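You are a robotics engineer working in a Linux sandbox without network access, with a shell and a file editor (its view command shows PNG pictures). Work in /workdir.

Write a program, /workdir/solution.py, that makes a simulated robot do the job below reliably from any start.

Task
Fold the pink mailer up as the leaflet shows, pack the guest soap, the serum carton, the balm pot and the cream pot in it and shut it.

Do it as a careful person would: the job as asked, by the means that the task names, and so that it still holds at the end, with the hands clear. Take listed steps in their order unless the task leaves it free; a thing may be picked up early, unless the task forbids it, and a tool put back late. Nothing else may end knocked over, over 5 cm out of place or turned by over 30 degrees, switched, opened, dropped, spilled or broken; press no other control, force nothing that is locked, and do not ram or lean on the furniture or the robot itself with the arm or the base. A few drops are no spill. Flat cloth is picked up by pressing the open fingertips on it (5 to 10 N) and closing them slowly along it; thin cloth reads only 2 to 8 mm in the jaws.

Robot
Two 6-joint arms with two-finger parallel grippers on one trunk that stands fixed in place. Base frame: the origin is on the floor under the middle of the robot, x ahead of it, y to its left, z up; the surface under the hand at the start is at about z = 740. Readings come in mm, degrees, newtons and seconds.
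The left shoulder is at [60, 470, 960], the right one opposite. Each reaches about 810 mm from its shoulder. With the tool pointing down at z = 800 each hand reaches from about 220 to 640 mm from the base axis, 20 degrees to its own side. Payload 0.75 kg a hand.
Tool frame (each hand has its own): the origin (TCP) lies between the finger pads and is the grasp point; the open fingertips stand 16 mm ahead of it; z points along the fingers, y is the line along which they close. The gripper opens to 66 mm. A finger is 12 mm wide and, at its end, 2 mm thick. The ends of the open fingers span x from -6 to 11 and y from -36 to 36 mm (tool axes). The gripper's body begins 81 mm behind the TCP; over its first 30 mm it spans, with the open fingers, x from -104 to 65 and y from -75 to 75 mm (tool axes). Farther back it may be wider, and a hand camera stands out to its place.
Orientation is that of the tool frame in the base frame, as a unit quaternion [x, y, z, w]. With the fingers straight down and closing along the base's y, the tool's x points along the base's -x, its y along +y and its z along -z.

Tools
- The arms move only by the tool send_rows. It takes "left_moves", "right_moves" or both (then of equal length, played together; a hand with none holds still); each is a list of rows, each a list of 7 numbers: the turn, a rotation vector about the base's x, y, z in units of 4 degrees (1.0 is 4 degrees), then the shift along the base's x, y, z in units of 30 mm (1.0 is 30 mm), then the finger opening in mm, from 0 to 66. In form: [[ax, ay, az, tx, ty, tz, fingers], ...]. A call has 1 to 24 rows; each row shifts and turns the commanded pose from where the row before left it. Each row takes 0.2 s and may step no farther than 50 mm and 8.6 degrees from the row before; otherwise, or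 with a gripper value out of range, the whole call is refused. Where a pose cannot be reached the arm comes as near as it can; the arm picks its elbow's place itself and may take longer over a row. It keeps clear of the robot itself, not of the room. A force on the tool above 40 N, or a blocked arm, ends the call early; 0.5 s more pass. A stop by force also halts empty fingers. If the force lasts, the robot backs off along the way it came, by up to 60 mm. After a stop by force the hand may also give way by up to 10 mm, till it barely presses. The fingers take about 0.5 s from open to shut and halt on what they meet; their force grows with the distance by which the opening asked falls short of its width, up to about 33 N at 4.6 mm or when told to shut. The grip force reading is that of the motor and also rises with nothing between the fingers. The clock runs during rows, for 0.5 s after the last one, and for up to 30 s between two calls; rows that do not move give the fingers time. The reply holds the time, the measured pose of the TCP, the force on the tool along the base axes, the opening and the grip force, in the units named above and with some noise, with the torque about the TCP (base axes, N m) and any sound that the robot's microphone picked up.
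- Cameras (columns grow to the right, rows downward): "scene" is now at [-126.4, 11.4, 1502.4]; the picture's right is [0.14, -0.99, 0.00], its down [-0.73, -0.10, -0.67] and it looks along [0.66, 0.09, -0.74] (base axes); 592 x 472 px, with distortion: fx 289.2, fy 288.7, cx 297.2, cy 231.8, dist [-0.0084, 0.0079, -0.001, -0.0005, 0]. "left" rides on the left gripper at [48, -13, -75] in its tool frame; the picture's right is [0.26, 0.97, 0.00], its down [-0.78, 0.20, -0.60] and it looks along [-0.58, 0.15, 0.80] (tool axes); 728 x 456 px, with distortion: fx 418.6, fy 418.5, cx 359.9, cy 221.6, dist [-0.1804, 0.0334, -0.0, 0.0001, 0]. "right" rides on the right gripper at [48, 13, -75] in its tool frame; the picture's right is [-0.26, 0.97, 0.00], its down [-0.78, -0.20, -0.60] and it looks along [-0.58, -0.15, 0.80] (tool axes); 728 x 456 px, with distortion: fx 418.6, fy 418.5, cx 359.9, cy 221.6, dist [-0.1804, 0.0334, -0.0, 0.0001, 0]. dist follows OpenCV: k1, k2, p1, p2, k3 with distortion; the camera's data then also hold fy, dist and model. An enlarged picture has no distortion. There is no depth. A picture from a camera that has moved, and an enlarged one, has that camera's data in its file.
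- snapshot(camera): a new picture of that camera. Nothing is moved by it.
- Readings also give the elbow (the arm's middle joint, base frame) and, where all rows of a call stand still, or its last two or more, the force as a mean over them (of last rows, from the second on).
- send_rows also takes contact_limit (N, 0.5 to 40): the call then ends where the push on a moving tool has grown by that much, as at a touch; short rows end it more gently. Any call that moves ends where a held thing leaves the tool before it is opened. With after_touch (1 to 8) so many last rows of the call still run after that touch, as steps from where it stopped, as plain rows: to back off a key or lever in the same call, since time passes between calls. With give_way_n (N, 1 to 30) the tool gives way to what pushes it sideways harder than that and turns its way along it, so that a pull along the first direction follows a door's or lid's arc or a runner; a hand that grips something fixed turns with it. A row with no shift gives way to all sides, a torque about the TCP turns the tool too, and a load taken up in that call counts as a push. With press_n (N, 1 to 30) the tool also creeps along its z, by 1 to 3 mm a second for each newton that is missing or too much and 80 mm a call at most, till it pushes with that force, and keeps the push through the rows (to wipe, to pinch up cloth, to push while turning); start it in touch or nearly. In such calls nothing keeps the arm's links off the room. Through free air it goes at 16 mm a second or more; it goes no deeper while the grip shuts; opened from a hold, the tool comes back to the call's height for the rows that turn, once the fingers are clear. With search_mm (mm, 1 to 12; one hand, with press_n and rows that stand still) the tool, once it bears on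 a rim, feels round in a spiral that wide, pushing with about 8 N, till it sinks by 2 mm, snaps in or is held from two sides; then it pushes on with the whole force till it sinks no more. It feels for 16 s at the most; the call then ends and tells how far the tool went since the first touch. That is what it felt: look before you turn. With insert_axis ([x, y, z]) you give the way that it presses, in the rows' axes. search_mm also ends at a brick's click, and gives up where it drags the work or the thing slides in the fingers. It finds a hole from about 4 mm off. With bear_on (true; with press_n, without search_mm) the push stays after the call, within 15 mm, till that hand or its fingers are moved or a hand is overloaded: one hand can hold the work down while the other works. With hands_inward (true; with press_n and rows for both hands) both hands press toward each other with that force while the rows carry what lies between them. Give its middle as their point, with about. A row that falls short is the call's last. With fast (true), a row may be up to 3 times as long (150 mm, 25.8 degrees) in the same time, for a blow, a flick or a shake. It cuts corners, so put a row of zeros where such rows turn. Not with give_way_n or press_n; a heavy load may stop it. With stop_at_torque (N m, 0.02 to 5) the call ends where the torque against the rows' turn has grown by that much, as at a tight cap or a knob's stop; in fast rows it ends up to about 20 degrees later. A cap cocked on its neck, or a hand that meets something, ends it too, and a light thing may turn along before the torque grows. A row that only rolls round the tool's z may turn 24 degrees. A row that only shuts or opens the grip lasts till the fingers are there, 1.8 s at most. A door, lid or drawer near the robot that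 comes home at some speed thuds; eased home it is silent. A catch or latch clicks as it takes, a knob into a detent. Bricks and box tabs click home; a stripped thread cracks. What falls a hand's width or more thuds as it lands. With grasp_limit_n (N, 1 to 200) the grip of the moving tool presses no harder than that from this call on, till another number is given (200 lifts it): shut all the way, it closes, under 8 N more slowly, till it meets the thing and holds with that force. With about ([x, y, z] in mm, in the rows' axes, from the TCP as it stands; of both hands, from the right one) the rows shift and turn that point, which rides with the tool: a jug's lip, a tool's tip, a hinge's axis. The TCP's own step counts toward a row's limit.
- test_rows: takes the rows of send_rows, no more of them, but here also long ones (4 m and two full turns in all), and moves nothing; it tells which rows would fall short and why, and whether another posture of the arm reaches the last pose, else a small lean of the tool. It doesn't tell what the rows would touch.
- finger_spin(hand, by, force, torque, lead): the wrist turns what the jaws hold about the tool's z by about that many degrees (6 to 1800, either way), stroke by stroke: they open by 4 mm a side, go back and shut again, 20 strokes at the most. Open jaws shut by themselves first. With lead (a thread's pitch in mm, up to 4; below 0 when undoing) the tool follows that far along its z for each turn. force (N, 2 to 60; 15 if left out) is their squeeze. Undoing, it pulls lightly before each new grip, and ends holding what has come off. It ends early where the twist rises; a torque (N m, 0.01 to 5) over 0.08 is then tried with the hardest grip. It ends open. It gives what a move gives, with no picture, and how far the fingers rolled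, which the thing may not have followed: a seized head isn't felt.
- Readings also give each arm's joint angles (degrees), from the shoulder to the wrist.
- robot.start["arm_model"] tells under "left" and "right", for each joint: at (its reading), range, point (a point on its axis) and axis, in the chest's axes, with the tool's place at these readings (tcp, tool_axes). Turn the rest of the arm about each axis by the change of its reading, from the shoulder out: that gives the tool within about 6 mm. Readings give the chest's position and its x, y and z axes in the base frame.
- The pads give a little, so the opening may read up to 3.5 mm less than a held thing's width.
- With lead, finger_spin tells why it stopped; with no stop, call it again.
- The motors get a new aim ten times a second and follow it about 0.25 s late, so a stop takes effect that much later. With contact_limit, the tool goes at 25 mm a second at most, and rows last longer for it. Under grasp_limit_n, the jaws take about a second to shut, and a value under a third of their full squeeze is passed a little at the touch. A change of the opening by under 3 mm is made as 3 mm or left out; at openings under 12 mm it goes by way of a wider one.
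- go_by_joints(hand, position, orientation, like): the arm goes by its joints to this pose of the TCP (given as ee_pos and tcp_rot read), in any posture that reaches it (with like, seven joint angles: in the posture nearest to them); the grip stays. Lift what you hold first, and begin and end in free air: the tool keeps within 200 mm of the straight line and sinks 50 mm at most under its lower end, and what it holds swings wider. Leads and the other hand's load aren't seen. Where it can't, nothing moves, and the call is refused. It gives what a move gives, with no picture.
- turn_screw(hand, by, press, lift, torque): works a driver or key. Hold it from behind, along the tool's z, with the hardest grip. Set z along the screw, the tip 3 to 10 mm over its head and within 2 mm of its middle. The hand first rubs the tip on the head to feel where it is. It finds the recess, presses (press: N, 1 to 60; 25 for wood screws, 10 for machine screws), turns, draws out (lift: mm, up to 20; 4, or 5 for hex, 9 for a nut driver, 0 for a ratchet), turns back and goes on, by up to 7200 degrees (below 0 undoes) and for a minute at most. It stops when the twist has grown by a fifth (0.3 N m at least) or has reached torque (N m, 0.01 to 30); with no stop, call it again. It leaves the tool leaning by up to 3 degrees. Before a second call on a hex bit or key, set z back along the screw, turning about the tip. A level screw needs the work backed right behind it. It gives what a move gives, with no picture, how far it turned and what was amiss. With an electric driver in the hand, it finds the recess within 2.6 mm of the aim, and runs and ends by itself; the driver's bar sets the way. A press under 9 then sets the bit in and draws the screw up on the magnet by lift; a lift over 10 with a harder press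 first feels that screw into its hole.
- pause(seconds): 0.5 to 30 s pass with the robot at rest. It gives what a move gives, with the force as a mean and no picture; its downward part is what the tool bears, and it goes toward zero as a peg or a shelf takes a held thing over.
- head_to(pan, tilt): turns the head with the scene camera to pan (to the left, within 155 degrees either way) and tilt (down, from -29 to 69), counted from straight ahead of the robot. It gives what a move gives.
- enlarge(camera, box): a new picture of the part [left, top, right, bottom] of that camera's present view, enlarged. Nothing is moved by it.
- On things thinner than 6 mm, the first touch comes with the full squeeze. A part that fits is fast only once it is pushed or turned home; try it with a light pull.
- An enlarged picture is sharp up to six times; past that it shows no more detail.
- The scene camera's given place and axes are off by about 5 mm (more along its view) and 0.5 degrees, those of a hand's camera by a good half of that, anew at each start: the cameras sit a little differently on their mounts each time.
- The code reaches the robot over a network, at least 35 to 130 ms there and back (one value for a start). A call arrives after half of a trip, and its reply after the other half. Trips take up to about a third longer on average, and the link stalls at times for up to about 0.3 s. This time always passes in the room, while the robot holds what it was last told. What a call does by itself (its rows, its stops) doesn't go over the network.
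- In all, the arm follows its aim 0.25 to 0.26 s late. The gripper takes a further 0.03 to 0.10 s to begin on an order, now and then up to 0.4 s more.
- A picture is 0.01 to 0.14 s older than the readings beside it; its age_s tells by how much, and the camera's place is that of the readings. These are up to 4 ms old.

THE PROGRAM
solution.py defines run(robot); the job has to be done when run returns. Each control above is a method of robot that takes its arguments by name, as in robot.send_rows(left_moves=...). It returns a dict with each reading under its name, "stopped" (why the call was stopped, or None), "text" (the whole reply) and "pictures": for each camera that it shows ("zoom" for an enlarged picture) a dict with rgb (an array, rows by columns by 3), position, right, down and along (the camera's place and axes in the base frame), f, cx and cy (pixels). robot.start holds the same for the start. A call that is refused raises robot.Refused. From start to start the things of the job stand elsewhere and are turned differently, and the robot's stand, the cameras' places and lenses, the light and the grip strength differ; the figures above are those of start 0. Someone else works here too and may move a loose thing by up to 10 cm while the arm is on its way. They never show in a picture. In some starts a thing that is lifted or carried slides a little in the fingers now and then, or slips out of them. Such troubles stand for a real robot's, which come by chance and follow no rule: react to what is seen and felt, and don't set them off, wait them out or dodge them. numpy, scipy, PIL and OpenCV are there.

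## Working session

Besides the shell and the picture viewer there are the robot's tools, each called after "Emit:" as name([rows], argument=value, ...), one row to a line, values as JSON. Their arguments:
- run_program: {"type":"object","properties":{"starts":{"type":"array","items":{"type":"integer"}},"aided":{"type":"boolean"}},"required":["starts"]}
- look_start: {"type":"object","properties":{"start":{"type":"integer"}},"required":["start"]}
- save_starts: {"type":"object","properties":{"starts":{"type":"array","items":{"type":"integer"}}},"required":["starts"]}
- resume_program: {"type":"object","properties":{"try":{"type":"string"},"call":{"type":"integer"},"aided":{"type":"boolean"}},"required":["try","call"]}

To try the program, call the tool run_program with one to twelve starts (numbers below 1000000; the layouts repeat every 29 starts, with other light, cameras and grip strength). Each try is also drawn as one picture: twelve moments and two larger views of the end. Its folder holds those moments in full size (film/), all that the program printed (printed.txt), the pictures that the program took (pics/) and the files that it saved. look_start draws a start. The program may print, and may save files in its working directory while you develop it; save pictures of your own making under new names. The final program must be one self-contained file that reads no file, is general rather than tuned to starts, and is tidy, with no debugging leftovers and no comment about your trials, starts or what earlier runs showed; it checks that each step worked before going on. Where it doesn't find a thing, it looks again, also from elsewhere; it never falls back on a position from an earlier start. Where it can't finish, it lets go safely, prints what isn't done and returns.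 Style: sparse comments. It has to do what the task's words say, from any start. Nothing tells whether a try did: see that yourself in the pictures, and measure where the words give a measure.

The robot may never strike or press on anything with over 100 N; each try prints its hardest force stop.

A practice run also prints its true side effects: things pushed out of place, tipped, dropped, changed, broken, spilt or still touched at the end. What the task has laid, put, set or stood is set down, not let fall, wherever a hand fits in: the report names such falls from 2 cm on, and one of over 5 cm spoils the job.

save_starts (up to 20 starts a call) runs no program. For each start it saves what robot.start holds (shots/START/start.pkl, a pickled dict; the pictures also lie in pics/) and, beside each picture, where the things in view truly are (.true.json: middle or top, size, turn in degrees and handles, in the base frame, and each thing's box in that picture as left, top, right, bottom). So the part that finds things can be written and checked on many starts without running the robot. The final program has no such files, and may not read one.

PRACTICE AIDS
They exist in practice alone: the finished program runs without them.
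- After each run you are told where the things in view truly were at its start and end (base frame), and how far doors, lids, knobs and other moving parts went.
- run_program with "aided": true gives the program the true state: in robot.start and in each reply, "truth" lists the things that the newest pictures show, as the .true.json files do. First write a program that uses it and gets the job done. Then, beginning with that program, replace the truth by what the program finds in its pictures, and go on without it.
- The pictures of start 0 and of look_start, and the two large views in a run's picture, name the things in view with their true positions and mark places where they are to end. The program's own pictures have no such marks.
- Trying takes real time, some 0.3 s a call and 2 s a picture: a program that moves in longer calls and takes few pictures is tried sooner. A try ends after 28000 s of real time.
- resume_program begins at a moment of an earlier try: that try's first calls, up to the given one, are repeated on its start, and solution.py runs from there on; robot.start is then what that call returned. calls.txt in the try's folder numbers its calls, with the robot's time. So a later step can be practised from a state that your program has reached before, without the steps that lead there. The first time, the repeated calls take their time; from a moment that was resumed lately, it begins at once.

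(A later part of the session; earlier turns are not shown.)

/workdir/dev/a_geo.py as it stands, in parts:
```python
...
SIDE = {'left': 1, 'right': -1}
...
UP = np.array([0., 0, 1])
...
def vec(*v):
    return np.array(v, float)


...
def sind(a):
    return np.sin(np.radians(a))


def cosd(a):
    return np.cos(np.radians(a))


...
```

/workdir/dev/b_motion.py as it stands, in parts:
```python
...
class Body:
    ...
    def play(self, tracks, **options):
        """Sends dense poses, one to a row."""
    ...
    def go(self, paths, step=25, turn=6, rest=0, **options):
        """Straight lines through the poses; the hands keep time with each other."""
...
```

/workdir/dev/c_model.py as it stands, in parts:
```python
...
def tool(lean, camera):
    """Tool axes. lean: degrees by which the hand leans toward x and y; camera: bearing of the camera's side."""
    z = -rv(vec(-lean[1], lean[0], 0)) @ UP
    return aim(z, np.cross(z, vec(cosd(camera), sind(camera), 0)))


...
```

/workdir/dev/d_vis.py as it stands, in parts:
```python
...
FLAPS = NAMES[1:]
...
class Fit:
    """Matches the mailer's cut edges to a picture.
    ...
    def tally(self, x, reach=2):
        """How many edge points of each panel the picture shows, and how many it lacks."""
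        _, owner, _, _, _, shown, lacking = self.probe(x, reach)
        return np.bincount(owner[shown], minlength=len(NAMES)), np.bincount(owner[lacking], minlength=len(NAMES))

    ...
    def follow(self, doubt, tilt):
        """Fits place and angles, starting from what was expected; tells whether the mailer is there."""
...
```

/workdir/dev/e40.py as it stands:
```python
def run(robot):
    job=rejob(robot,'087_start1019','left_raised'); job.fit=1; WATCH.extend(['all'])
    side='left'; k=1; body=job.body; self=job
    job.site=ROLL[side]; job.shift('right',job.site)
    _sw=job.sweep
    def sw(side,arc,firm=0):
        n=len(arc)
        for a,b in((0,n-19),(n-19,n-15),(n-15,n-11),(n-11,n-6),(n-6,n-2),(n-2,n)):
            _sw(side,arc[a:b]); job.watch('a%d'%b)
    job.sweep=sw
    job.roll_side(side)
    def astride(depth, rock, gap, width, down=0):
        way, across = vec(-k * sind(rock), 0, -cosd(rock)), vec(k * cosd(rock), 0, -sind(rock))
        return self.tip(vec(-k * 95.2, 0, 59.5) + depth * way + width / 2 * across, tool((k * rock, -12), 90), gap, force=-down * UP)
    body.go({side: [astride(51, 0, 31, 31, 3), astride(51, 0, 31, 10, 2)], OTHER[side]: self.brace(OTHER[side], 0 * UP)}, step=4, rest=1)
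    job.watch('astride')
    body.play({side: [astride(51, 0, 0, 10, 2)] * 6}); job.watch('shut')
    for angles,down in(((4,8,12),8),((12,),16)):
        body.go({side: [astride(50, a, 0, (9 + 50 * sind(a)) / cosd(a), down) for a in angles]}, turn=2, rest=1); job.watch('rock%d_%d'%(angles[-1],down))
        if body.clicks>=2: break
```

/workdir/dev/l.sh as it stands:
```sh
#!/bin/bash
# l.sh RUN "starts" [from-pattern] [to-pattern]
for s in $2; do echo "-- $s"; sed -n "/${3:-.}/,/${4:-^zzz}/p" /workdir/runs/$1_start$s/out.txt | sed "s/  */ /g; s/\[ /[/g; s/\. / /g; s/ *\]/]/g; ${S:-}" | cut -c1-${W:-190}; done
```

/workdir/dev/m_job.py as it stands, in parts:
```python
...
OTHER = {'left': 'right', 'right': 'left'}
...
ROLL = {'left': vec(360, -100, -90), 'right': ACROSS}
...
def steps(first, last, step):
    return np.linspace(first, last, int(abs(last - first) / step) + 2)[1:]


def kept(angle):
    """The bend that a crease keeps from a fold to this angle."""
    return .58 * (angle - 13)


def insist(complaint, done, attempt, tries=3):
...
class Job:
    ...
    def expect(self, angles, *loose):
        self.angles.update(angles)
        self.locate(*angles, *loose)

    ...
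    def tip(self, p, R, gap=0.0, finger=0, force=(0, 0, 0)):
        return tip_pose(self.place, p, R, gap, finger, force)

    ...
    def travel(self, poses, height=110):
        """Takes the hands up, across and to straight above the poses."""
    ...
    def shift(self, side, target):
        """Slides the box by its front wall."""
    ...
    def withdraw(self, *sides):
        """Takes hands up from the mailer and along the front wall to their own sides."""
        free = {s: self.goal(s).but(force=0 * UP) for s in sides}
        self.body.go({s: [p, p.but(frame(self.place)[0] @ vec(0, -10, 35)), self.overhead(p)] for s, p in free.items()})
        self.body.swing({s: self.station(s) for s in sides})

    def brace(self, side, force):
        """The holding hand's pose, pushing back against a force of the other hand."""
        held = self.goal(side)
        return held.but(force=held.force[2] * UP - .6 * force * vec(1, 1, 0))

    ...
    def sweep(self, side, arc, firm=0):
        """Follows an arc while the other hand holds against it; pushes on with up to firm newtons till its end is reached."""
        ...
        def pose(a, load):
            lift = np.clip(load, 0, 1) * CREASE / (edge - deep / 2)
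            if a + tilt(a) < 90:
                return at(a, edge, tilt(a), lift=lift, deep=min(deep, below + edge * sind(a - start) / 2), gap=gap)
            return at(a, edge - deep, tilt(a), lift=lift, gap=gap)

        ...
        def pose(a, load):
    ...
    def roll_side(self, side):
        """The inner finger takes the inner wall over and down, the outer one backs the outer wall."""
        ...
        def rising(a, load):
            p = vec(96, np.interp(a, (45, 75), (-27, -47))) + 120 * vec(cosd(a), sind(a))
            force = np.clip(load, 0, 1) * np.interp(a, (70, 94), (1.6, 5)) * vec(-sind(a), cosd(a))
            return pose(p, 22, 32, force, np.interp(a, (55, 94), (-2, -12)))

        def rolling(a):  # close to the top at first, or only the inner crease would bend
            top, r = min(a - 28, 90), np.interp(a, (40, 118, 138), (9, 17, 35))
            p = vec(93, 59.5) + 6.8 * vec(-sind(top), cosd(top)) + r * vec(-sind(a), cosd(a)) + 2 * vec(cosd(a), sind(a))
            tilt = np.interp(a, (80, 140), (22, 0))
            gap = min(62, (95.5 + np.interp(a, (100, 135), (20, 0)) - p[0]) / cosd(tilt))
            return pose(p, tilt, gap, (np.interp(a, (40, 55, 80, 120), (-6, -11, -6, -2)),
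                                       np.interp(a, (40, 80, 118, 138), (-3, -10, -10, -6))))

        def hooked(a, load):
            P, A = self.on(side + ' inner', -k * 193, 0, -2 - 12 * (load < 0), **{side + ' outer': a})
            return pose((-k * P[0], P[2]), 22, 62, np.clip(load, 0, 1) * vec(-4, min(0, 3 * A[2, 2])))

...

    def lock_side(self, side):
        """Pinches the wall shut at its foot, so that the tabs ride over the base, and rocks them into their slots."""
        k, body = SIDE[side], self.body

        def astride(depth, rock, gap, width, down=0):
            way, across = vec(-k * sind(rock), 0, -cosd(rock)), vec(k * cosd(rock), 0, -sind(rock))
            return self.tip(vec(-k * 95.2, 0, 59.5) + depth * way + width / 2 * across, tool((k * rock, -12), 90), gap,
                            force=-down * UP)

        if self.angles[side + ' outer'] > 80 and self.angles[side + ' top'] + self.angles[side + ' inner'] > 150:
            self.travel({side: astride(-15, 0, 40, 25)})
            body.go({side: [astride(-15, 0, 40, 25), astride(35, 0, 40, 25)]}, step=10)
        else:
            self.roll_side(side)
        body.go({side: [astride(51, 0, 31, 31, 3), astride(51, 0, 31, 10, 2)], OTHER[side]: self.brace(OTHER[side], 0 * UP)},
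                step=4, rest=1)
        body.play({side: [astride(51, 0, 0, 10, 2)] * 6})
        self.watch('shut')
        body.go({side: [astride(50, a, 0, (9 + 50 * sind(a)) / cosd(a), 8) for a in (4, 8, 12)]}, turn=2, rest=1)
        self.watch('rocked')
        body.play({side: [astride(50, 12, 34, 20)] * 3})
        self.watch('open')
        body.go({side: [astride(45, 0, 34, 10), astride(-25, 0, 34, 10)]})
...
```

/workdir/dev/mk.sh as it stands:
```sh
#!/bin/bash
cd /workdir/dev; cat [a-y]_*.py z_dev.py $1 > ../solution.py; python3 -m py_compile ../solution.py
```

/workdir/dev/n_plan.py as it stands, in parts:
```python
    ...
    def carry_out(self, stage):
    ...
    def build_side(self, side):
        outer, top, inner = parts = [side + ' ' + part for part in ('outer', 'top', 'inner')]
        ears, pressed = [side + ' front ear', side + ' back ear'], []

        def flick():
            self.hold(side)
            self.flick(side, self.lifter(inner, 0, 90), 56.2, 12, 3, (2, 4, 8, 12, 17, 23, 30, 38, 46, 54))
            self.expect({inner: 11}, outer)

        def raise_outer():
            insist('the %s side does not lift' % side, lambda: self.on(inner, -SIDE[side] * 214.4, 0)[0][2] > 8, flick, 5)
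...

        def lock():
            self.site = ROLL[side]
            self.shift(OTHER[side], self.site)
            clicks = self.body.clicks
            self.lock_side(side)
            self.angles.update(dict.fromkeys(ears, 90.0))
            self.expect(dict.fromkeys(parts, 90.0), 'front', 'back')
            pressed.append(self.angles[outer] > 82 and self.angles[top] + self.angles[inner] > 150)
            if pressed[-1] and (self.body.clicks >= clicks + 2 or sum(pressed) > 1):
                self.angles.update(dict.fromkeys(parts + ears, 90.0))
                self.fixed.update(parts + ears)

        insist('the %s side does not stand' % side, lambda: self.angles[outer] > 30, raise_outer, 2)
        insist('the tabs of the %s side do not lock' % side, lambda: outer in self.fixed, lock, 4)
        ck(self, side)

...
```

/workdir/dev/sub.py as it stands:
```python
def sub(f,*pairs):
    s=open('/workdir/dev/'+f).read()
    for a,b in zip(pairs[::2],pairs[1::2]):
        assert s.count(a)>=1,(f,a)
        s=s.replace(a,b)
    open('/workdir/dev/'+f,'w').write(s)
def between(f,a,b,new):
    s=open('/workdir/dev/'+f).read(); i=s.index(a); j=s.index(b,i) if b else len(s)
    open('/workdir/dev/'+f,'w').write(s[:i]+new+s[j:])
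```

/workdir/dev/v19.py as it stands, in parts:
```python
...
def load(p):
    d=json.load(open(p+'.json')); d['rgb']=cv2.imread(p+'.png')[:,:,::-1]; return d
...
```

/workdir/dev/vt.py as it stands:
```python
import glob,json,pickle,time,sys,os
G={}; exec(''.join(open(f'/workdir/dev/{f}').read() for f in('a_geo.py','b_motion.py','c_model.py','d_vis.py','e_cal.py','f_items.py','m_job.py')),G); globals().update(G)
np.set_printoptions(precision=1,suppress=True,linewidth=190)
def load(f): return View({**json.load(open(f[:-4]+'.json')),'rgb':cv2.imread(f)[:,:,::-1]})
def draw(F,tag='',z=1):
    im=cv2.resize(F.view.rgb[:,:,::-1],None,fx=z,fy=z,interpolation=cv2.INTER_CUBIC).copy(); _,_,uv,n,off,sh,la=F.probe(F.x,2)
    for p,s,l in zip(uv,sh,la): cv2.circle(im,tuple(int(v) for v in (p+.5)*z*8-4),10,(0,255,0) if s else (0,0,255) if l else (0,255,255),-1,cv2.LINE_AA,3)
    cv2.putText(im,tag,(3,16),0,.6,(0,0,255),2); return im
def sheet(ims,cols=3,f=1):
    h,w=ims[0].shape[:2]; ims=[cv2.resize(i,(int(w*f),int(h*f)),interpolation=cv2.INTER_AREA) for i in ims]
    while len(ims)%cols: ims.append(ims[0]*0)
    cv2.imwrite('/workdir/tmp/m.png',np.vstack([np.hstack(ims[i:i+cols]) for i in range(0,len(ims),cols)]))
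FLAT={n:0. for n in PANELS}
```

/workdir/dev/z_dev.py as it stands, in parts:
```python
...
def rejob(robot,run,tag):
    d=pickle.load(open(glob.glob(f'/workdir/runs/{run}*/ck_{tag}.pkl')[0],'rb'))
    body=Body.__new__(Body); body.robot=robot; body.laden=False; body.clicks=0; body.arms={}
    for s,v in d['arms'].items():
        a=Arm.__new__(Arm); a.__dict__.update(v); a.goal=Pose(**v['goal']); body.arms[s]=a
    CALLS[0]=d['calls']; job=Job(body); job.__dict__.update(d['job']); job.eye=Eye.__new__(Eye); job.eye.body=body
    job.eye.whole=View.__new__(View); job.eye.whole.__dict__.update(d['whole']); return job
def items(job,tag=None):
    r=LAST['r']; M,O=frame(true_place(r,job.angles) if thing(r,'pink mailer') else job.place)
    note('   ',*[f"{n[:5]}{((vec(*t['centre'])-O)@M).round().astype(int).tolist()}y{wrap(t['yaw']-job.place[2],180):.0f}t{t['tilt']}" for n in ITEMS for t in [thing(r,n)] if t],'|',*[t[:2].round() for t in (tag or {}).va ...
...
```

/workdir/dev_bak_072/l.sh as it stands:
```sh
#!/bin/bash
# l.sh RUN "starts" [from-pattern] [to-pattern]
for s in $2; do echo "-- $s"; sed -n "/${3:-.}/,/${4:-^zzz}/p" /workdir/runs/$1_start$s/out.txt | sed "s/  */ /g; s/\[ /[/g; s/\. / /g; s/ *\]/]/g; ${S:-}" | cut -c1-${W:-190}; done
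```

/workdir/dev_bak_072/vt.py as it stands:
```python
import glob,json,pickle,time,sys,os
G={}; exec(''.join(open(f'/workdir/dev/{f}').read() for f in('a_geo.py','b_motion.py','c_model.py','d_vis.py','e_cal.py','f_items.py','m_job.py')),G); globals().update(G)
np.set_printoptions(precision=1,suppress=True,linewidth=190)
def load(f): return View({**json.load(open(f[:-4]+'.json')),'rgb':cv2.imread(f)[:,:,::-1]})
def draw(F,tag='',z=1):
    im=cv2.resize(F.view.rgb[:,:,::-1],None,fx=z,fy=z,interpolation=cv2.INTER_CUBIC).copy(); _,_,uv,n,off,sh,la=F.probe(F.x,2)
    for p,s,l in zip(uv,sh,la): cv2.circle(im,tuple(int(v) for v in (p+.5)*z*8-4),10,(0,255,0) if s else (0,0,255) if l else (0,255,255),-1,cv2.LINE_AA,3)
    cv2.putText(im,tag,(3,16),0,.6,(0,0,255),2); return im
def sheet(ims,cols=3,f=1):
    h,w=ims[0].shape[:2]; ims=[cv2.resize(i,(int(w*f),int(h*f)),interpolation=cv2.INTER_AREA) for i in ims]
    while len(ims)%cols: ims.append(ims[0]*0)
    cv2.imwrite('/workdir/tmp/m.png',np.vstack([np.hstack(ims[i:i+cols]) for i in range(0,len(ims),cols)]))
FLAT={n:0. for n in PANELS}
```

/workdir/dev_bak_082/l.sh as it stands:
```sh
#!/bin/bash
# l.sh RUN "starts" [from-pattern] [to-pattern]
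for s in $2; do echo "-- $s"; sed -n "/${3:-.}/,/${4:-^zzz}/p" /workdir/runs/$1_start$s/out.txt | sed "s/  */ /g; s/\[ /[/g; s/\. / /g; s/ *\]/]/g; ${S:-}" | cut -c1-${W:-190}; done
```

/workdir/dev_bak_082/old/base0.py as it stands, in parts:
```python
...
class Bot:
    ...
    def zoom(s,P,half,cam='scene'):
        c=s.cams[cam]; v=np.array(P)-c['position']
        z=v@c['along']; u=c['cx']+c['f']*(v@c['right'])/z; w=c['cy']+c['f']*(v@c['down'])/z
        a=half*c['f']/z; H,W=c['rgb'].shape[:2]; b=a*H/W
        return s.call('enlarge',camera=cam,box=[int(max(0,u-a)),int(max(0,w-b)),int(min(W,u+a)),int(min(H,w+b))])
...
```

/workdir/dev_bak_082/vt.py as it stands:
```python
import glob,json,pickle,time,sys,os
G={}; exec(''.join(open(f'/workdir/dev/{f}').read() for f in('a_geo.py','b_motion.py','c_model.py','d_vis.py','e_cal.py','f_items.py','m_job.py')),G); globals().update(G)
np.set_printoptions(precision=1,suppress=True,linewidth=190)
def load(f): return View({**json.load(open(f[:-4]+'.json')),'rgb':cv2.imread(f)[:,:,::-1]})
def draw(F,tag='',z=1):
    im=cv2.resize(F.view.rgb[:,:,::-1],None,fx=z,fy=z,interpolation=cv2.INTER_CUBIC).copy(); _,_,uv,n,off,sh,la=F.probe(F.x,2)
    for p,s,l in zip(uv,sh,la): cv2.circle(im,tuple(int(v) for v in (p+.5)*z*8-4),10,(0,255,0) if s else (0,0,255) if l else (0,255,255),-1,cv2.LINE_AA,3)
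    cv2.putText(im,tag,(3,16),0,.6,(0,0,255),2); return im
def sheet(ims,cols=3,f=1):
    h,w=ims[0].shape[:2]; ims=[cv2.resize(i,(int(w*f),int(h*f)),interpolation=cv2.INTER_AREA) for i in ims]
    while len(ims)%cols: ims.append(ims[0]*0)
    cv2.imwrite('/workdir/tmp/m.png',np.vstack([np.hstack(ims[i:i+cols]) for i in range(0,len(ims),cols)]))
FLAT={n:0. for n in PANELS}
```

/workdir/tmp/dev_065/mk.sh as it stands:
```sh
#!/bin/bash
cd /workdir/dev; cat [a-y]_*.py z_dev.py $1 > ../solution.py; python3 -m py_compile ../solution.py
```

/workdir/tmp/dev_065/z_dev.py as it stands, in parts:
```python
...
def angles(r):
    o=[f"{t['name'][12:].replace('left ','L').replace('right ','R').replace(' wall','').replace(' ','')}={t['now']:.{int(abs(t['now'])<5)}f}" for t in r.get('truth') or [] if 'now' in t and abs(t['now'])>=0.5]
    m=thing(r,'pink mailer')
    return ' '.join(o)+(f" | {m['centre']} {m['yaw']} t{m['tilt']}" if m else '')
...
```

Emit:
resume_program(try="087_start1019", call=272, aided=true)

```text
start 1019: the program ran to its end; ended at 546 s after 36 calls; force stops 0; side effects: gift box is still touched; gift box front is still touched; gift box left side is still touched; gift box left inner is still touched; picture: runs/092_start1019/film.png
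truly, at the start (base frame, mm): pink mailer middle [333.0, -46.0, 741.0], turned -89.0 degrees; guest soap middle [359.0, 366.0, 758.0], turned 179.0 degrees; pink mailer inside top [337.0, -46.0, 743.0], turned -89.0 degrees; serum carton middle [263.0, 277.0, 759.0], turned 170.0 degrees; balm pot middle [266.0, 373.0, 757.0], turned -175.0 degrees; cream pot middle [353.0, 270.0, 759.0], turned 163.0 degrees; pink mailer left front ear middle [248.0, 68.0, 741.0], turned to -0.0 degrees (shut 90.0, open 0.0); pink mailer left outer wall middle [332.0, 77.0, 741.0], turned to -0.0 degrees (shut 90.0, open 0.0); pink mailer front wall middle [248.0, -47.0, 741.0], turned to 0.0 degrees (shut 90.0, open 0.0); pink mailer left wall top middle [331.0, 109.0, 741.0], turned to 0.0 degrees (shut 90.0, open 0.0); pink mailer left inner wall middle [331.0, 141.0, 741.0], turned to 0.0 degrees (shut 90.0, open 0.0); pink mailer left back ear middle [416.0, 70.0, 741.0], turned to 0.0 degrees (shut 90.0, open 0.0); pink mailer back wall middle [419.0, -45.0, 741.0], turned to -0.0 degrees (shut 90.0, open 0.0); pink mailer right front ear middle [251.0, -161.0, 741.0], turned to -0.0 degrees (shut 90.0, open 0.0); pink mailer right outer wall middle [335.0, -168.0, 741.0], turned to -0.0 degrees (shut 90.0, open 0.0); pink mailer left lid wing middle [502.0, 60.0, 741.0], turned to 0.0 degrees (shut 90.0, open 0.0)
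truly, at the end (base frame, mm): pink mailer middle [354.0, -100.0, 744.0], turned -91.0 degrees; pink mailer inside top [358.0, -100.0, 746.0], turned -91.0 degrees; serum carton middle [263.0, 277.0, 759.0], turned 170.0 degrees; balm pot middle [266.0, 373.0, 757.0], turned -175.0 degrees; pink mailer left outer wall middle [356.0, -7.0, 776.0], turned to 90.5 degrees (shut 90.0, open 0.0); pink mailer left inner wall middle [355.0, -14.0, 779.0], turned to 118.6 degrees (shut 90.0, open 0.0); pink mailer left front ear middle [325.0, -10.0, 774.0], turned to 90.0 degrees (shut 90.0, open 0.0); pink mailer left back ear middle [388.0, -11.0, 775.0], turned to 90.0 degrees (shut 90.0, open 0.0); pink mailer left wall top middle [355.0, -12.0, 806.0], turned to 61.0 degrees (shut 90.0, open 0.0); pink mailer right front ear middle [321.0, -193.0, 769.0], turned to 82.2 degrees (shut 90.0, open 0.0); pink mailer front wall middle [298.0, -100.0, 773.0], turned to 91.3 degrees (shut 90.0, open 0.0); pink mailer right back ear middle [386.0, -195.0, 770.0], turned to 80.9 degrees (shut 90.0, open 0.0); pink mailer right outer wall middle [352.0, -222.0, 742.0], turned to 1.7 degrees (shut 90.0, open 0.0); pink mailer back wall middle [412.0, -101.0, 773.0], turned to 87.2 degrees (shut 90.0, open 0.0); pink mailer left lid wing middle [417.0, -1.0, 861.0], turned to -0.1 degrees (shut 90.0, open 0.0); pink mailer right wall top middle [352.0, -254.0, 742.0], turned to 0.3 degrees (shut 90.0, open 0.0)
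truly, parts that move: pink mailer left front ear turns from 90 (shut) to 0 (open) degrees: -0 at the start, -0 to 90.2 on the way, 90 at the end; pink mailer left outer wall turns from 90 (shut) to 0 (open) degrees: -0 at the start, -0 to 90.5 on the way, 90.5 at the end; pink mailer front wall turns from 90 (shut) to 0 (open) degrees: 0 at the start, 0 to 91.3 on the way, 91.3 at the end; pink mailer left wall top turns from 90 (shut) to 0 (open) degrees: 0 at the start, 0 to 61.1 on the way, 61 at the end; pink mailer left inner wall turns from 90 (shut) to 0 (open) degrees: 0 at the start, 0 to 127 on the way, 118.6 at the end; pink mailer left back ear turns from 90 (shut) to 0 (open) degrees: 0 at the start, 0 to 90.3 on the way, 90 at the end; pink mailer back wall turns from 90 (shut) to 0 (open) degrees: -0 at the start, -0 to 89.7 on the way, 87.2 at the end; pink mailer right front ear turns from 90 (shut) to 0 (open) degrees: -0 at the start, -0 to 82.3 on the way, 82.2 at the end
```

```bash
cd /workdir/dev; ./l.sh 092 1019
```

```text
-- 1019
281 confirm [355 -138 -89] e[6 -2.4 -0.4] 285-5 r:m[1 -1 0]F[-1 1 10]g2
283 shift [360 -104 -91] e[6.2 -2.2 -0.5] 249-3 r:m[3 0 -1]F[3 -2 13]g2
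 287 sw a9 Ltop=15 Linner=35 Louter=90 l:m[5 -2 3]F[-7 -2 2]g31 r:m[3 -1 -1]F[6 -1 8]g2
 289 sw a13 Ltop=29 Linner=42 Louter=90 l:m[14 -15 3]F[-4 -1 3]g39 r:m[-1 -4 -1]F[4 -1 7]g2
 291 sw a17 Ltop=38 Linner=65 Louter=85 l:m[6 -15 -4]F[-2 0 4]g43 r:m[-1 -4 -1]F[-2 -1 9]g2
 293 sw a22 Ltop=40 Linner=83 Louter=89 l:m[3 -14 -6]F[-2 -3 2]g38 r:m[-1 -4 -1]F[-3 -2 6]g2
 295 sw a26 Linner=102 Ltop=38 Louter=90 l:m[-1 -5 -3]F[-8 -4 5]g34 r:m[0 -3 -1]F[2 -2 10]g2
296 >> stopped in row 3 (left hand): the held thing left the tool; the commanded pose is now the measured one
 299 sw a28 Linner=113 Ltop=37 Louter=90 l:m[-1 -2 -1]F[-1 0 1]g27 r:m[1 -1 -1]F[4 -1 13]g2
 300 roll_side rolled Linner=113 Ltop=37 Louter=90 l:m[-1 -2 -1]F[-1 0 1]g27 r:m[1 -1 -1]F[4 -1 13]g2
 302 run astride Louter=90 Linner=127 Ltop=33 l:m[3 -3 -5]F[6 2 -3]g31 r:m[1 -1 -1]F[-1 -2 6]g2
 304 run shut Louter=90 Linner=122 Ltop=58 l:m[-2 -1 -6]F[3 2 0]g8 r:m[1 -1 -1]F[-2 0 7]g2
 306 run rock12_8 Louter=90 Linner=118 Ltop=61 l:m[2 1 1]F[-6 -2 7]g10 r:m[3 0 0]F[4 -4 16]g2
 308 run rock12_16 Louter=90 Linner=119 Ltop=61 l:m[2 1 0]F[-4 1 12]g11 r:m[3 0 0]F[-1 0 9]g2
```

```bash
cd /workdir/dev; python3 - <<'E'
from sub import *
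sub('m_job.py',"(-27, -47)","(-27, -50)","np.interp(a, (70, 94), (1.6, 5))","np.interp(a, (70, 94), (1.6, 3.5))",
"min(a - 28, 90), np.interp(a, (40, 118, 138), (9, 17, 35))","min(a - 28, 90), np.interp(a, (40, 124, 140), (8, 13, 35))",
"""(np.interp(a, (40, 55, 80, 120), (-6, -11, -6, -2)),
                                       np.interp(a, (40, 80, 118, 138), (-3, -10, -10, -6))))""",
"""(np.interp(a, (50, 95, 124, 140), (-5, -1, 0, -2)),
                                       np.interp(a, (40, 80, 124, 140), (-3, -8, -8, -6))))""")
sub('e40.py',"(n-11,n-6),(n-6,n-2)","(n-11,n-8),(n-8,n-5),(n-5,n-2)")
E
./mk.sh e40.py
```

```text
(no output)
```

Emit:
resume_program(try="087_start1019", call=272, aided=true)

```text
start 1019: the program ran to its end; ended at 548 s after 38 calls; force stops 0; side effects: gift box front is still touched; gift box left side is still touched; gift box left inner is still touched; picture: runs/093_start1019/film.png
truly, at the start (base frame, mm): pink mailer middle [333.0, -46.0, 741.0], turned -89.0 degrees; guest soap middle [359.0, 366.0, 758.0], turned 179.0 degrees; pink mailer inside top [337.0, -46.0, 743.0], turned -89.0 degrees; serum carton middle [263.0, 277.0, 759.0], turned 170.0 degrees; balm pot middle [266.0, 373.0, 757.0], turned -175.0 degrees; cream pot middle [353.0, 270.0, 759.0], turned 163.0 degrees; pink mailer left front ear middle [248.0, 68.0, 741.0], turned to -0.0 degrees (shut 90.0, open 0.0); pink mailer left outer wall middle [332.0, 77.0, 741.0], turned to -0.0 degrees (shut 90.0, open 0.0); pink mailer front wall middle [248.0, -47.0, 741.0], turned to 0.0 degrees (shut 90.0, open 0.0); pink mailer left wall top middle [331.0, 109.0, 741.0], turned to 0.0 degrees (shut 90.0, open 0.0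); pink mailer left inner wall middle [331.0, 141.0, 741.0], turned to 0.0 degrees (shut 90.0, open 0.0); pink mailer left back ear middle [416.0, 70.0, 741.0], turned to 0.0 degrees (shut 90.0, open 0.0); pink mailer back wall middle [419.0, -45.0, 741.0], turned to -0.0 degrees (shut 90.0, open 0.0); pink mailer right front ear middle [251.0, -161.0, 741.0], turned to -0.0 degrees (shut 90.0, open 0.0); pink mailer right outer wall middle [335.0, -168.0, 741.0], turned to -0.0 degrees (shut 90.0, open 0.0); pink mailer left lid wing middle [502.0, 60.0, 741.0], turned to 0.0 degrees (shut 90.0, open 0.0)
truly, at the end (base frame, mm): pink mailer middle [355.0, -103.0, 742.0], turned -91.0 degrees; pink mailer inside top [359.0, -103.0, 744.0], turned -91.0 degrees; serum carton middle [263.0, 277.0, 759.0], turned 170.0 degrees; balm pot middle [266.0, 373.0, 757.0], turned -175.0 degrees; pink mailer left outer wall middle [357.0, -10.0, 772.0], turned to 90.5 degrees (shut 90.0, open 0.0); pink mailer left inner wall middle [357.0, -16.0, 773.0], turned to 99.1 degrees (shut 90.0, open 0.0); pink mailer left front ear middle [326.0, -12.0, 770.0], turned to 90.0 degrees (shut 90.0, open 0.0); pink mailer left wall top middle [357.0, -14.0, 801.0], turned to 81.3 degrees (shut 90.0, open 0.0); pink mailer left back ear middle [391.0, -14.0, 772.0], turned to 90.0 degrees (shut 90.0, open 0.0); pink mailer right front ear middle [322.0, -196.0, 769.0], turned to 82.2 degrees (shut 90.0, open 0.0); pink mailer front wall middle [299.0, -102.0, 771.0], turned to 90.0 degrees (shut 90.0, open 0.0); pink mailer right back ear middle [387.0, -197.0, 771.0], turned to 80.9 degrees (shut 90.0, open 0.0); pink mailer right outer wall middle [353.0, -225.0, 741.0], turned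 to 0.3 degrees (shut 90.0, open 0.0); pink mailer back wall middle [414.0, -104.0, 771.0], turned to 86.5 degrees (shut 90.0, open 0.0); pink mailer left lid wing middle [420.0, -1.0, 856.0], turned to -0.1 degrees (shut 90.0, open 0.0); pink mailer lid middle [418.0, -105.0, 855.0], turned to 0.5 degrees (shut 90.0, open 0.0)
truly, parts that move: pink mailer left front ear turns from 90 (shut) to 0 (open) degrees: -0 at the start, -0 to 90.7 on the way, 90 at the end; pink mailer left outer wall turns from 90 (shut) to 0 (open) degrees: -0 at the start, -0 to 90.5 on the way, 90.5 at the end; pink mailer front wall turns from 90 (shut) to 0 (open) degrees: 0 at the start, 0 to 91.3 on the way, 90 at the end; pink mailer left wall top turns from 90 (shut) to 0 (open) degrees: 0 at the start, 0 to 98.8 on the way, 81.3 at the end; pink mailer left inner wall turns from 90 (shut) to 0 (open) degrees: 0 at the start, 0 to 110.4 on the way, 99.1 at the end; pink mailer left back ear turns from 90 (shut) to 0 (open) degrees: 0 at the start, 0 to 90.9 on the way, 90 at the end; pink mailer back wall turns from 90 (shut) to 0 (open) degrees: -0 at the start, -0 to 89.7 on the way, 86.5 at the end; pink mailer right front ear turns from 90 (shut) to 0 (open) degrees: -0 at the start, -0 to 82.3 on the way, 82.2 at the end
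```

```bash
cd /workdir/dev; ./l.sh 093 1019
```

```text
-- 1019
283 confirm [357 -139 -90] e[5.9 -1.9 -0.5] 284-6 r:m[0 0 -1]F[-2 0 8]g2
285 shift [358 -106 -91] e[6.2 -2.2 -0.5] 256-4 r:m[5 -1 -1]F[4 -1 14]g2
 289 sw a9 Ltop=14 Linner=31 Louter=90 l:m[1 -1 2]F[-8 -2 3]g31 r:m[4 0 -1]F[6 0 9]g2
 291 sw a13 Ltop=24 Linner=34 Louter=90 l:m[-3 -1 -1]F[-6 -1 5]g36 r:m[4 0 -1]F[6 -2 11]g2
 293 sw a17 Ltop=50 Louter=90 Linner=34 l:m[-4 -1 -1]F[-4 0 6]g42 r:m[4 0 -1]F[4 -1 8]g2
 295 sw a20 Ltop=74 Louter=90 Linner=33 l:m[-3 -1 -1]F[-3 -1 6]g39 r:m[4 0 -1]F[5 -2 10]g2
 297 sw a23 Ltop=96 Louter=89 Linner=31 l:m[-3 -1 -2]F[-2 -1 4]g30 r:m[3 0 -1]F[1 -2 8]g2
 299 sw a26 Ltop=98 Linner=38 Louter=90 l:m[1 -7 -2]F[-3 -2 3]g33 r:m[3 1 -1]F[6 -1 10]g2
300 >> stopped in row 3 (left hand): the held thing left the tool; the commanded pose is now the measured one
 303 sw a28 Ltop=99 Linner=44 Louter=90 l:m[1 -3 3]F[-1 -1 1]g28 r:m[3 2 -1]F[4 -1 5]g2
 304 roll_side rolled Ltop=99 Linner=44 Louter=90 l:m[1 -3 3]F[-1 -1 1]g28 r:m[3 2 -1]F[4 -1 5]g2
 306 run astride Linner=60 Louter=90 Ltop=99 l:m[5 -4 0]F[7 0 -1]g31 r:m[2 1 -1]F[-2 1 4]g2
 308 run shut Louter=90 Linner=110 Ltop=70 l:m[0 1 2]F[2 -1 2]g8 r:m[3 2 -1]F[-1 1 7]g2
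309 >> heard: click, click
 310 run rock12_8 Louter=90 Linner=99 Ltop=81 l:m[3 0 2]F[-9 -4 6]g13 r:m[3 2 -1]F[3 0 10]g2
```

```bash
cd /workdir/dev; cat v16.py | head -20; ls ../runs/087_start1019/pics | sed -n '1,6p;60,70p' | tr '\n' ' '; python3 - <<'E'
import pickle
d=pickle.load(open('/workdir/runs/087_start1019/v/300.pkl','rb')); print(d.keys(), d['picture'], d['loose'])
E
cat v28.py | head -20
```

```text
from vt import *
# all survey pictures of runs: zone-0 zooms
def zone_pics(run):
    w=pickle.load(open(run+'/ck_cal.pkl','rb'))['whole']; W=View.__new__(View); W.__dict__.update(w)
    out=[]
    for j in sorted(glob.glob(run+'/pics/*zoom.json')):
        m=json.load(open(j))
        if 900<m['f']<1200 and m['cx']>550: out.append(j[:-5]+'.png')
    return w,out
if __name__=='__main__':
  for run in sorted(glob.glob('/workdir/runs/'+sys.argv[1])):
    if not os.path.exists(run+'/ck_cal.pkl'): continue
    w,fs=zone_pics(run)
    if not fs: continue
    for f in fs[:2]:
        v=load(f); v.R,v.t=w['R'],w['t']; v.cast=w.get('cast',v.cast)
        hsv=cv2.cvtColor(cv2.GaussianBlur((v.rgb/v.cast/255).astype(np.float32),(0,0),.8),cv2.COLOR_RGB2HSV); h,s,val=np.moveaxis(hsv,2,0); o=[]
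        m=((h>10)&(h<85)&(s>.2)&(val>.3)).astype(np.uint8); n,L,st,ce=cv2.connectedComponentsWithStats(m)
        for i in 1+np.argsort(-st[1:,4])[:3]:
            if st[i,4]>400: o.append(f"a{st[i,4]} h{np.percentile(h[L==i],(10,50,90)).round()} s{np.median(s[L==i]):.2f} v{np.median(val[L==i]):.2f}")
000_left.json 000_left.png 000_right.json 000_right.png 000_scene.json 000_scene.png 124_zoom.png 137_zoom.json 137_zoom.png 149_zoom.json 149_zoom.png 166_zoom.json 166_zoom.png 175_zoom.json 175_zoom.png 191_zoom.json 191_zoom.png dict_keys(['place', 'angles', 'fixed', 'loose', 'R', 't', 'picture', 'truth', 'true_place', 'found']) {'position': array([-1.3000e+02,  1.0000e-01,  1.4966e+03]), 'right': array([ 0.0013, -1.    ,  0.    ]), 'down': array([-0.7886, -0.001 , -0.6149]), 'along': array([ 0.6149,  0.0008, -0.7886]), 'f': 1265.6, 'cx': 89.7, 'cy': 212.9, 'age_s': 0.037} ('left outer', 'left top', 'left inner', 'front', 'back')
from vt import *
for run in sorted(glob.glob('/workdir/runs/'+sys.argv[1])):
    fs=sorted(glob.glob(run+'/pics/*_left.png')); o=[]
    for f in fs:
        if int(f[-12:-9])>200:
            v=load(f); o.append(f[-12:-9]+':'+''.join(n[0] if (p:=find_item(v,n,BOARD,np.r_[v.ground((365,140),765)[:2],0])) is not None else '' for n in ITEMS))
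    print(run[-11:],*o)
```

```bash
cd /workdir/dev; cat > v29.py <<'E'
from vt import *
def raw(run,d):
    for j in glob.glob(run+'/pics/*zoom.json'):
        m=json.load(open(j)); p=d['picture']
        if m['f']==p['f'] and m['cx']==p['cx'] and m['cy']==p['cy'] and m.get('age_s',p['age_s'])==p['age_s']:
            v=load(j[:-5]+'.png'); v.R,v.t=d['R'],d['t']; return v
if __name__=='__main__':
  for run in sorted(glob.glob('/workdir/runs/087*'))+sorted(glob.glob('/workdir/runs/081*'))[:4]:
    for f in sorted(glob.glob(run+'/v/*.pkl')):
        d=pickle.load(open(f,'rb')); lo=d['loose']
        if not (len(lo)==5 and 'top' in lo[1] or len(lo)>10): continue
        side='left' if len(lo)>10 else lo[0].split()[0]; v=raw(run,d); parts=[side+' '+p for p in('outer','top','inner')]; ears=[side+' front ear',side+' back ear']
        if v is None: continue
        o=[]
        for h in((90,90,90),(44,45,60),(44,3,14)):
            A={**d['angles'],**dict(zip(parts,h)),**dict.fromkeys(ears,90.),'front':89}
            doubt={n:0 if n in d['fixed'] or n in ears else 10 if n in lo else 2 if a else .7 for n,a in A.items()}
            F=Fit(v,d['place'],A); ok=F.follow(doubt,0); s,l=F.tally(F.x); B=dict(zip(FLAPS,F.x[10:]))
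            o.append(f"{int(ok)} {s.sum()-l.sum()} "+'/'.join(f"{B[p]:.0f}" for p in parts+['front']))
        print(run[-9:],f[-7:-4],side[0],' | '.join(o))
E
export OMP_NUM_THREADS=1; time python3 v29.py
```

```text
start1002 293 l 1 245 88/89/90/91 | 1 247 89/45/60/91 | 1 244 88/84/20/91
start1002 349 r 1 201 90/90/90/91 | 1 204 90/45/60/91 | 1 200 90/83/14/91
start1009 282 l 1 242 88/89/90/91 | 1 245 89/47/60/91 | 1 242 88/85/18/91
start1009 342 r 1 189 86/90/90/91 | 1 185 90/45/60/91 | 1 181 90/82/16/91
start1014 297 l 1 231 88/92/90/90 | 1 240 88/46/60/90 | 1 241 88/84/14/90
start1014 386 r 1 187 86/94/94/91 | 1 178 89/45/60/91 | 1 181 86/81/14/91
start1014 457 l 1 186 90/90/90/89 | 0 63 44/45/60/89 | 0 90 44/3/14/89
start1019 300 l 1 202 88/142/91/60 | 1 256 46/44/66/91 | 1 259 46/81/23/91
start1019 319 l 1 332 43/24/86/88 | 1 344 41/41/69/88 | 1 272 94/-5/4/88
start1019 347 l 1 336 45/21/89/88 | 1 337 42/47/63/88 | 1 346 42/79/26/88
start1019 377 l 1 330 44/21/89/88 | 1 345 42/42/69/88 | 1 351 41/80/26/88
start1019 407 l 1 333 43/23/87/88 | 1 345 42/42/68/88 | 1 355 40/80/26/88
start1023 303 l 1 242 88/91/90/90 | 1 241 89/45/60/90 | 1 240 88/85/17/90
start1023 360 r 1 182 90/90/90/91 | 1 186 90/45/60/91 | 1 180 90/81/14/91
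start1023 501 l 1 205 90/90/90/89 | 0 65 44/45/60/89 | 0 93 44/3/14/89
start1034 261 l 1 233 88/90/90/90 | 1 233 89/45/60/90 | 1 235 88/86/17/90
start1034 316 r 1 191 87/90/90/90 | 1 192 90/45/60/90 | 1 191 87/89/19/90
start1036 267 l 1 244 88/88/90/90 | 1 243 89/44/60/90 | 1 260 89/76/114/90
start1036 322 r 1 197 87/90/90/91 | 1 212 90/45/60/91 | 1 208 90/82/16/91
start1036 386 l 1 214 90/90/90/89 | 0 71 44/45/60/89 | 0 91 44/3/14/89
start1039 267 l 1 243 88/88/90/91 | 1 243 89/45/60/90 | 1 241 88/85/19/91
start1039 321 r 1 203 86/90/90/90 | 1 215 90/45/60/90 | 1 214 90/83/14/90
start1039 424 l 1 211 90/90/90/89 | 0 65 44/45/60/89 | 0 89 44/3/14/89
start1040 275 l 1 242 88/88/90/90 | 1 241 89/46/60/90 | 1 241 88/88/19/90
start1040 331 r 1 184 87/90/90/90 | 1 189 90/45/60/90 | 1 183 87/89/19/90
start1066 294 l 1 240 88/90/90/90 | 1 241 89/45/60/90 | 1 241 89/86/19/90
start1066 368 r 1 190 87/90/90/91 | 1 188 90/45/60/91 | 1 196 87/80/14/91
start1071 272 l 1 238 88/92/90/90 | 1 239 89/45/60/90 | 1 240 88/83/14/90
start1071 327 r 1 203 90/90/90/91 | 1 208 90/45/60/91 | 1 203 90/81/14/91
1_start11 267 l 1 244 88/89/90/91 | 1 244 89/46/60/90 | 1 243 88/85/19/91
1_start11 326 r 1 181 86/90/90/91 | 1 195 90/45/60/91 | 1 190 90/81/14/91
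1_start11 412 l 1 202 90/90/90/89 | 0 62 44/45/60/89 | 0 83 44/3/14/89
1_start12 276 l 1 230 88/91/90/90 | 1 233 89/46/60/90 | 1 232 88/86/18/90
1_start12 334 r 1 212 86/90/90/90 | 1 226 90/45/60/90 | 1 222 90/81/14/90
1_start13 293 l 1 249 88/89/90/91 | 1 250 89/44/60/91 | 1 248 88/85/19/91
1_start13 349 r 1 168 86/90/90/91 | 1 160 90/45/60/91 | 1 168 90/81/14/91
1_start13 412 l 1 234 90/90/90/89 | 0 90 44/45/60/89 | 0 119 44/3/14/89
1_start13 433 l 1 233 90/90/90/89 | 0 90 44/45/60/89 | 0 118 44/3/14/89
1_start13 454 l 1 234 90/90/90/89 | 0 94 44/45/60/89 | 0 122 44/3/14/89
1_start13 475 l 1 235 90/90/90/89 | 0 92 44/45/60/89 | 0 121 44/3/14/89
1_start14 280 l 1 239 88/90/90/90 | 1 239 89/45/60/90 | 1 238 88/86/19/90
1_start14 369 r 1 205 87/90/90/90 | 1 217 90/50/64/90 | 1 204 90/86/17/90
1_start14 501 l 1 206 90/90/90/89 | 0 60 44/45/60/89 | 0 86 44/3/14/89
real	1m25.341s
user	1m24.768s
sys	0m0.192s
```

```bash
cd /workdir/dev; python3 - <<'E'
from sub import *
sub('m_job.py',"(-27, -50)","(-27, -48.5)","(8, 13, 35)","(9.5, 14, 35)")
between('m_job.py',"        def hooked(a, load):","    def lock_side(","""        def cradling(a, load, back=0):
            p = vec(50, 46.5) + 48 * vec(cosd(a), sind(a)) + back
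            return pose(p, 45, 64, np.clip(load, 0, 1) * 3.5 * vec(-sind(a), cosd(a)))

        start = self.angles[side + ' outer']
        if self.angles[side + ' top'] + self.angles[side + ' inner'] < 60:
            self.travel({side: rising(start - 8, 0)})
            self.body.go({side: rising(start - 8, 0)}, rest=1)
            self.sweep(side, [rising(a, (a - start - 6) / 12) for a in steps(start - 8, 94, 7)]
                       + [rolling(a) for a in steps(40, 150, 6)])
        else:  # it has been rolled before
            self.travel({side: cradling(start - 10, 0, 50)}, 150)
            self.body.go({side: [cradling(start - 10, 0, 50), cradling(start - 10, 0)]}, step=15, rest=1)
            self.watch('under')
            self.sweep(side, [cradling(a, (a - start) / 20) for a in steps(start - 10, 90, 6)])
            self.watch('stood')
            self.body.go({side: [rolling(140), rolling(150)]}, step=8, turn=4, rest=1)
        self.angles.update({side + ' top': kept(90), side + ' inner': kept(115)})
        self.watch('rolled')

""")
between('m_job.py',"        if self.angles[side + ' outer'] > 80 and","        body.go({side: [astride(51, 0, 31, 31, 3)","")
between('n_plan.py',"        def lock():","        insist('the %s side does not stand'","""        def lock():
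            self.site = ROLL[side]
            self.angles.update(dict.fromkeys(ears, 90.0))
            self.fixed.update(ears)
            self.shift(OTHER[side], self.site)
            clicks = self.body.clicks
            self.roll_side(side)
            self.lock_side(side)
            self.expect({outer: 44}, top, inner, 'front', 'back')  # unless the tabs hold it upright
            stood.append(self.angles[outer] > 82)
            if stood[-1] and (self.body.clicks >= clicks + 2 or sum(stood) > 1):
                self.angles.update(dict.fromkeys(parts, 90.0))
                self.fixed.update(parts)

""")
sub('n_plan.py',"ears, pressed =","ears, stood =")
E
grep -n "def roll_side" -A75 m_job.py | sed -n 38,60p
cat > e41.py <<'E'
def run(robot):
    job=rejob(robot,'087_start1019','left_raised'); job.fit=1; WATCH.extend(['roll_side','lock_side'])
    _lock=Job.lock_side; done=set()
    def lock(self,side):
        if side in done: return _lock(self,side)
        done.add(side); k,body=SIDE[side],self.body
        def astride(depth, gap, width, down=0): return self.tip(vec(-k * 95.2+k*width/2, 0, 59.5-depth), tool((0, -12), 90), gap, force=-down * UP)
        body.go({side: [astride(51, 31, 31, 3), astride(51, 31, 10, 2)], OTHER[side]: self.brace(OTHER[side], 0 * UP)}, step=4, rest=1)
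        if side=='left': body.play({side: [astride(51, 14, 14, 2)] * 6})
        job.watch('half'); body.go({side:[astride(45,60,20),astride(-60,60,20)]},step=10); self.withdraw(side)
    Job.lock_side=lock
    job.carry_out(job.build_sides)
E
./mk.sh e41.py
```

```text
435-            self.body.go({side: [rolling(140), rolling(150)]}, step=8, turn=4, rest=1)
436-        self.angles.update({side + ' top': kept(90), side + ' inner': kept(115)})
437-        self.watch('rolled')
438-
439-    def lock_side(self, side):
440-        """Pinches the wall shut at its foot, so that the tabs ride over the base, and rocks them into their slots."""
441-        k, body = SIDE[side], self.body
442-
443-        def astride(depth, rock, gap, width, down=0):
444-            way, across = vec(-k * sind(rock), 0, -cosd(rock)), vec(k * cosd(rock), 0, -sind(rock))
445-            return self.tip(vec(-k * 95.2, 0, 59.5) + depth * way + width / 2 * across, tool((k * rock, -12), 90), gap,
446-                            force=-down * UP)
447-
448-        body.go({side: [astride(51, 0, 31, 31, 3), astride(51, 0, 31, 10, 2)], OTHER[side]: self.brace(OTHER[side], 0 * UP)},
449-                step=4, rest=1)
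450-        body.play({side: [astride(51, 0, 0, 10, 2)] * 6})
451-        self.watch('shut')
452-        body.go({side: [astride(50, a, 0, (9 + 50 * sind(a)) / cosd(a), 8) for a in (4, 8, 12)]}, turn=2, rest=1)
453-        self.watch('rocked')
454-        body.play({side: [astride(50, 12, 34, 20)] * 3})
455-        self.watch('open')
456-        body.go({side: [astride(45, 0, 34, 10), astride(-25, 0, 34, 10)]})
457-        self.watch('up')
```

Emit:
resume_program(try="087_start1019", call=272, aided=true)

```text
start 1019: the program crashed; ended at 786 s after 159 calls; force stops 0; side effects: gift box front is still touched; gift box left side is still touched; picture: runs/094_start1019/film.png
truly, at the start (base frame, mm): pink mailer middle [333.0, -46.0, 741.0], turned -89.0 degrees; guest soap middle [359.0, 366.0, 758.0], turned 179.0 degrees; pink mailer inside top [337.0, -46.0, 743.0], turned -89.0 degrees; serum carton middle [263.0, 277.0, 759.0], turned 170.0 degrees; balm pot middle [266.0, 373.0, 757.0], turned -175.0 degrees; cream pot middle [353.0, 270.0, 759.0], turned 163.0 degrees; pink mailer left front ear middle [248.0, 68.0, 741.0], turned to -0.0 degrees (shut 90.0, open 0.0); pink mailer left outer wall middle [332.0, 77.0, 741.0], turned to -0.0 degrees (shut 90.0, open 0.0); pink mailer front wall middle [248.0, -47.0, 741.0], turned to 0.0 degrees (shut 90.0, open 0.0); pink mailer left wall top middle [331.0, 109.0, 741.0], turned to 0.0 degrees (shut 90.0, open 0.0); pink mailer left inner wall middle [331.0, 141.0, 741.0], turned to 0.0 degrees (shut 90.0, open 0.0); pink mailer left back ear middle [416.0, 70.0, 741.0], turned to 0.0 degrees (shut 90.0, open 0.0); pink mailer back wall middle [419.0, -45.0, 741.0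], turned to -0.0 degrees (shut 90.0, open 0.0); pink mailer right front ear middle [251.0, -161.0, 741.0], turned to -0.0 degrees (shut 90.0, open 0.0); pink mailer right outer wall middle [335.0, -168.0, 741.0], turned to -0.0 degrees (shut 90.0, open 0.0); pink mailer left lid wing middle [502.0, 60.0, 741.0], turned to 0.0 degrees (shut 90.0, open 0.0)
truly, at the end (base frame, mm): pink mailer middle [353.0, -101.0, 741.0], turned -91.0 degrees; guest soap middle [359.0, 366.0, 758.0], turned 179.0 degrees; pink mailer inside top [357.0, -101.0, 743.0], turned -91.0 degrees; serum carton middle [263.0, 277.0, 759.0], turned 170.0 degrees; balm pot middle [266.0, 373.0, 757.0], turned -175.0 degrees; cream pot middle [353.0, 270.0, 759.0], turned 163.0 degrees; pink mailer left wall top middle [354.0, -11.0, 802.0], turned to 53.1 degrees (shut 90.0, open 0.0); pink mailer left inner wall middle [354.0, -41.0, 798.0], turned to 46.7 degrees (shut 90.0, open 0.0); pink mailer front wall middle [297.0, -100.0, 770.0], turned to 90.6 degrees (shut 90.0, open 0.0); pink mailer left outer wall middle [354.0, -8.0, 771.0], turned to 90.4 degrees (shut 90.0, open 0.0); pink mailer right front ear middle [320.0, -194.0, 769.0], turned to 82.2 degrees (shut 90.0, open 0.0); pink mailer left front ear middle [323.0, -11.0, 769.0], turned to 90.8 degrees (shut 90.0, open 0.0); pink mailer left back ear middle [390.0, -11.0, 772.0], turned to 90.3 degrees (shut 90.0, open 0.0); pink mailer left lid wing middle [425.0, 2.0, 854.0], turned to -0.1 degrees (shut 90.0, open 0.0); pink mailer right back ear middle [388.0, -195.0, 772.0], turned to 80.9 degrees (shut 90.0, open 0.0); pink mailer right outer wall middle [352.0, -223.0, 742.0], turned to 0.1 degrees (shut 90.0, open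 0.0)
truly, parts that move: pink mailer left front ear turns from 90 (shut) to 0 (open) degrees: -0 at the start, -0 to 92.6 on the way, 90.8 at the end; pink mailer left outer wall turns from 90 (shut) to 0 (open) degrees: -0 at the start, -0 to 90.5 on the way, 90.4 at the end; pink mailer front wall turns from 90 (shut) to 0 (open) degrees: 0 at the start, 0 to 91.8 on the way, 90.6 at the end; pink mailer left wall top turns from 90 (shut) to 0 (open) degrees: 0 at the start, 0 to 98.8 on the way, 53.1 at the end; pink mailer left inner wall turns from 90 (shut) to 0 (open) degrees: 0 at the start, 0 to 98.7 on the way, 46.7 at the end; pink mailer left back ear turns from 90 (shut) to 0 (open) degrees: 0 at the start, 0 to 91 on the way, 90.3 at the end; pink mailer back wall turns from 90 (shut) to 0 (open) degrees: -0 at the start, -0 to 89.7 on the way, 82.5 at the end; pink mailer right front ear turns from 90 (shut) to 0 (open) degrees: -0 at the start, -0 to 82.3 on the way, 82.2 at the end
Traceback (most recent call last):
  File "solution.py", line 1976, in run
    job.carry_out(job.build_sides)
    ~~~~~~~~~~~~~^^^^^^^^^^^^^^^^^
  File "solution.py", line 1620, in carry_out
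    return stage()
  File "solution.py", line 1743, in build_sides
    self.build_side('left')
    ~~~~~~~~~~~~~~~^^^^^^^^
  File "solution.py", line 1739, in build_side
    insist('the tabs of the %s side do not lock' % side, lambda: outer in self.fixed, lock, 4)
    ~~~~~~^^^^^^^^^^^^^^^^^^^^^^^^^^^^^^^^^^^^^^^^^^^^^^^^^^^^^^^^^^^^^^^^^^^^^^^^^^^^^^^^^^^^
  File "solution.py", line 929, in insist
    attempt()
    ~~~~~~~^^
  File "solution.py", line 1730, in lock
    self.roll_side(side)
    ~~~~~~~~~~~~~~^^^^^^
  File "solution.py", line 1316, in roll_side
    self.body.go({side: [rolling(140), rolling(150)]}, step=8, turn=4, rest=1)
    ~~~~~~~~~~~~^^^^^^^^^^^^^^^^^^^^^^^^^^^^^^^^^^^^^^^^^^^^^^^^^^^^^^^^^^^^^^
  File "solution.py", line 301, in go
    self.play({s: t + t[-1:] * rest for s, t in tracks.items()}, **options)
    ~~~~~~~~~^^^^^^^^^^^^^^^^^^^^^^^^^^^^^^^^^^^^^^^^^^^^^^^^^^^^^^^^^^^^^^
  File "solution.py", line 261, in play
    q = self.arms[s].joints(pose, q + self.arms[s].offset)
  File "solution.py", line 201, in joints
    raise Stopped('the %s arm cannot reach %s' % (self.side, goal.p.round()))
<run_path>.Stopped: the left arm cannot reach [356. -20. 817.]
```

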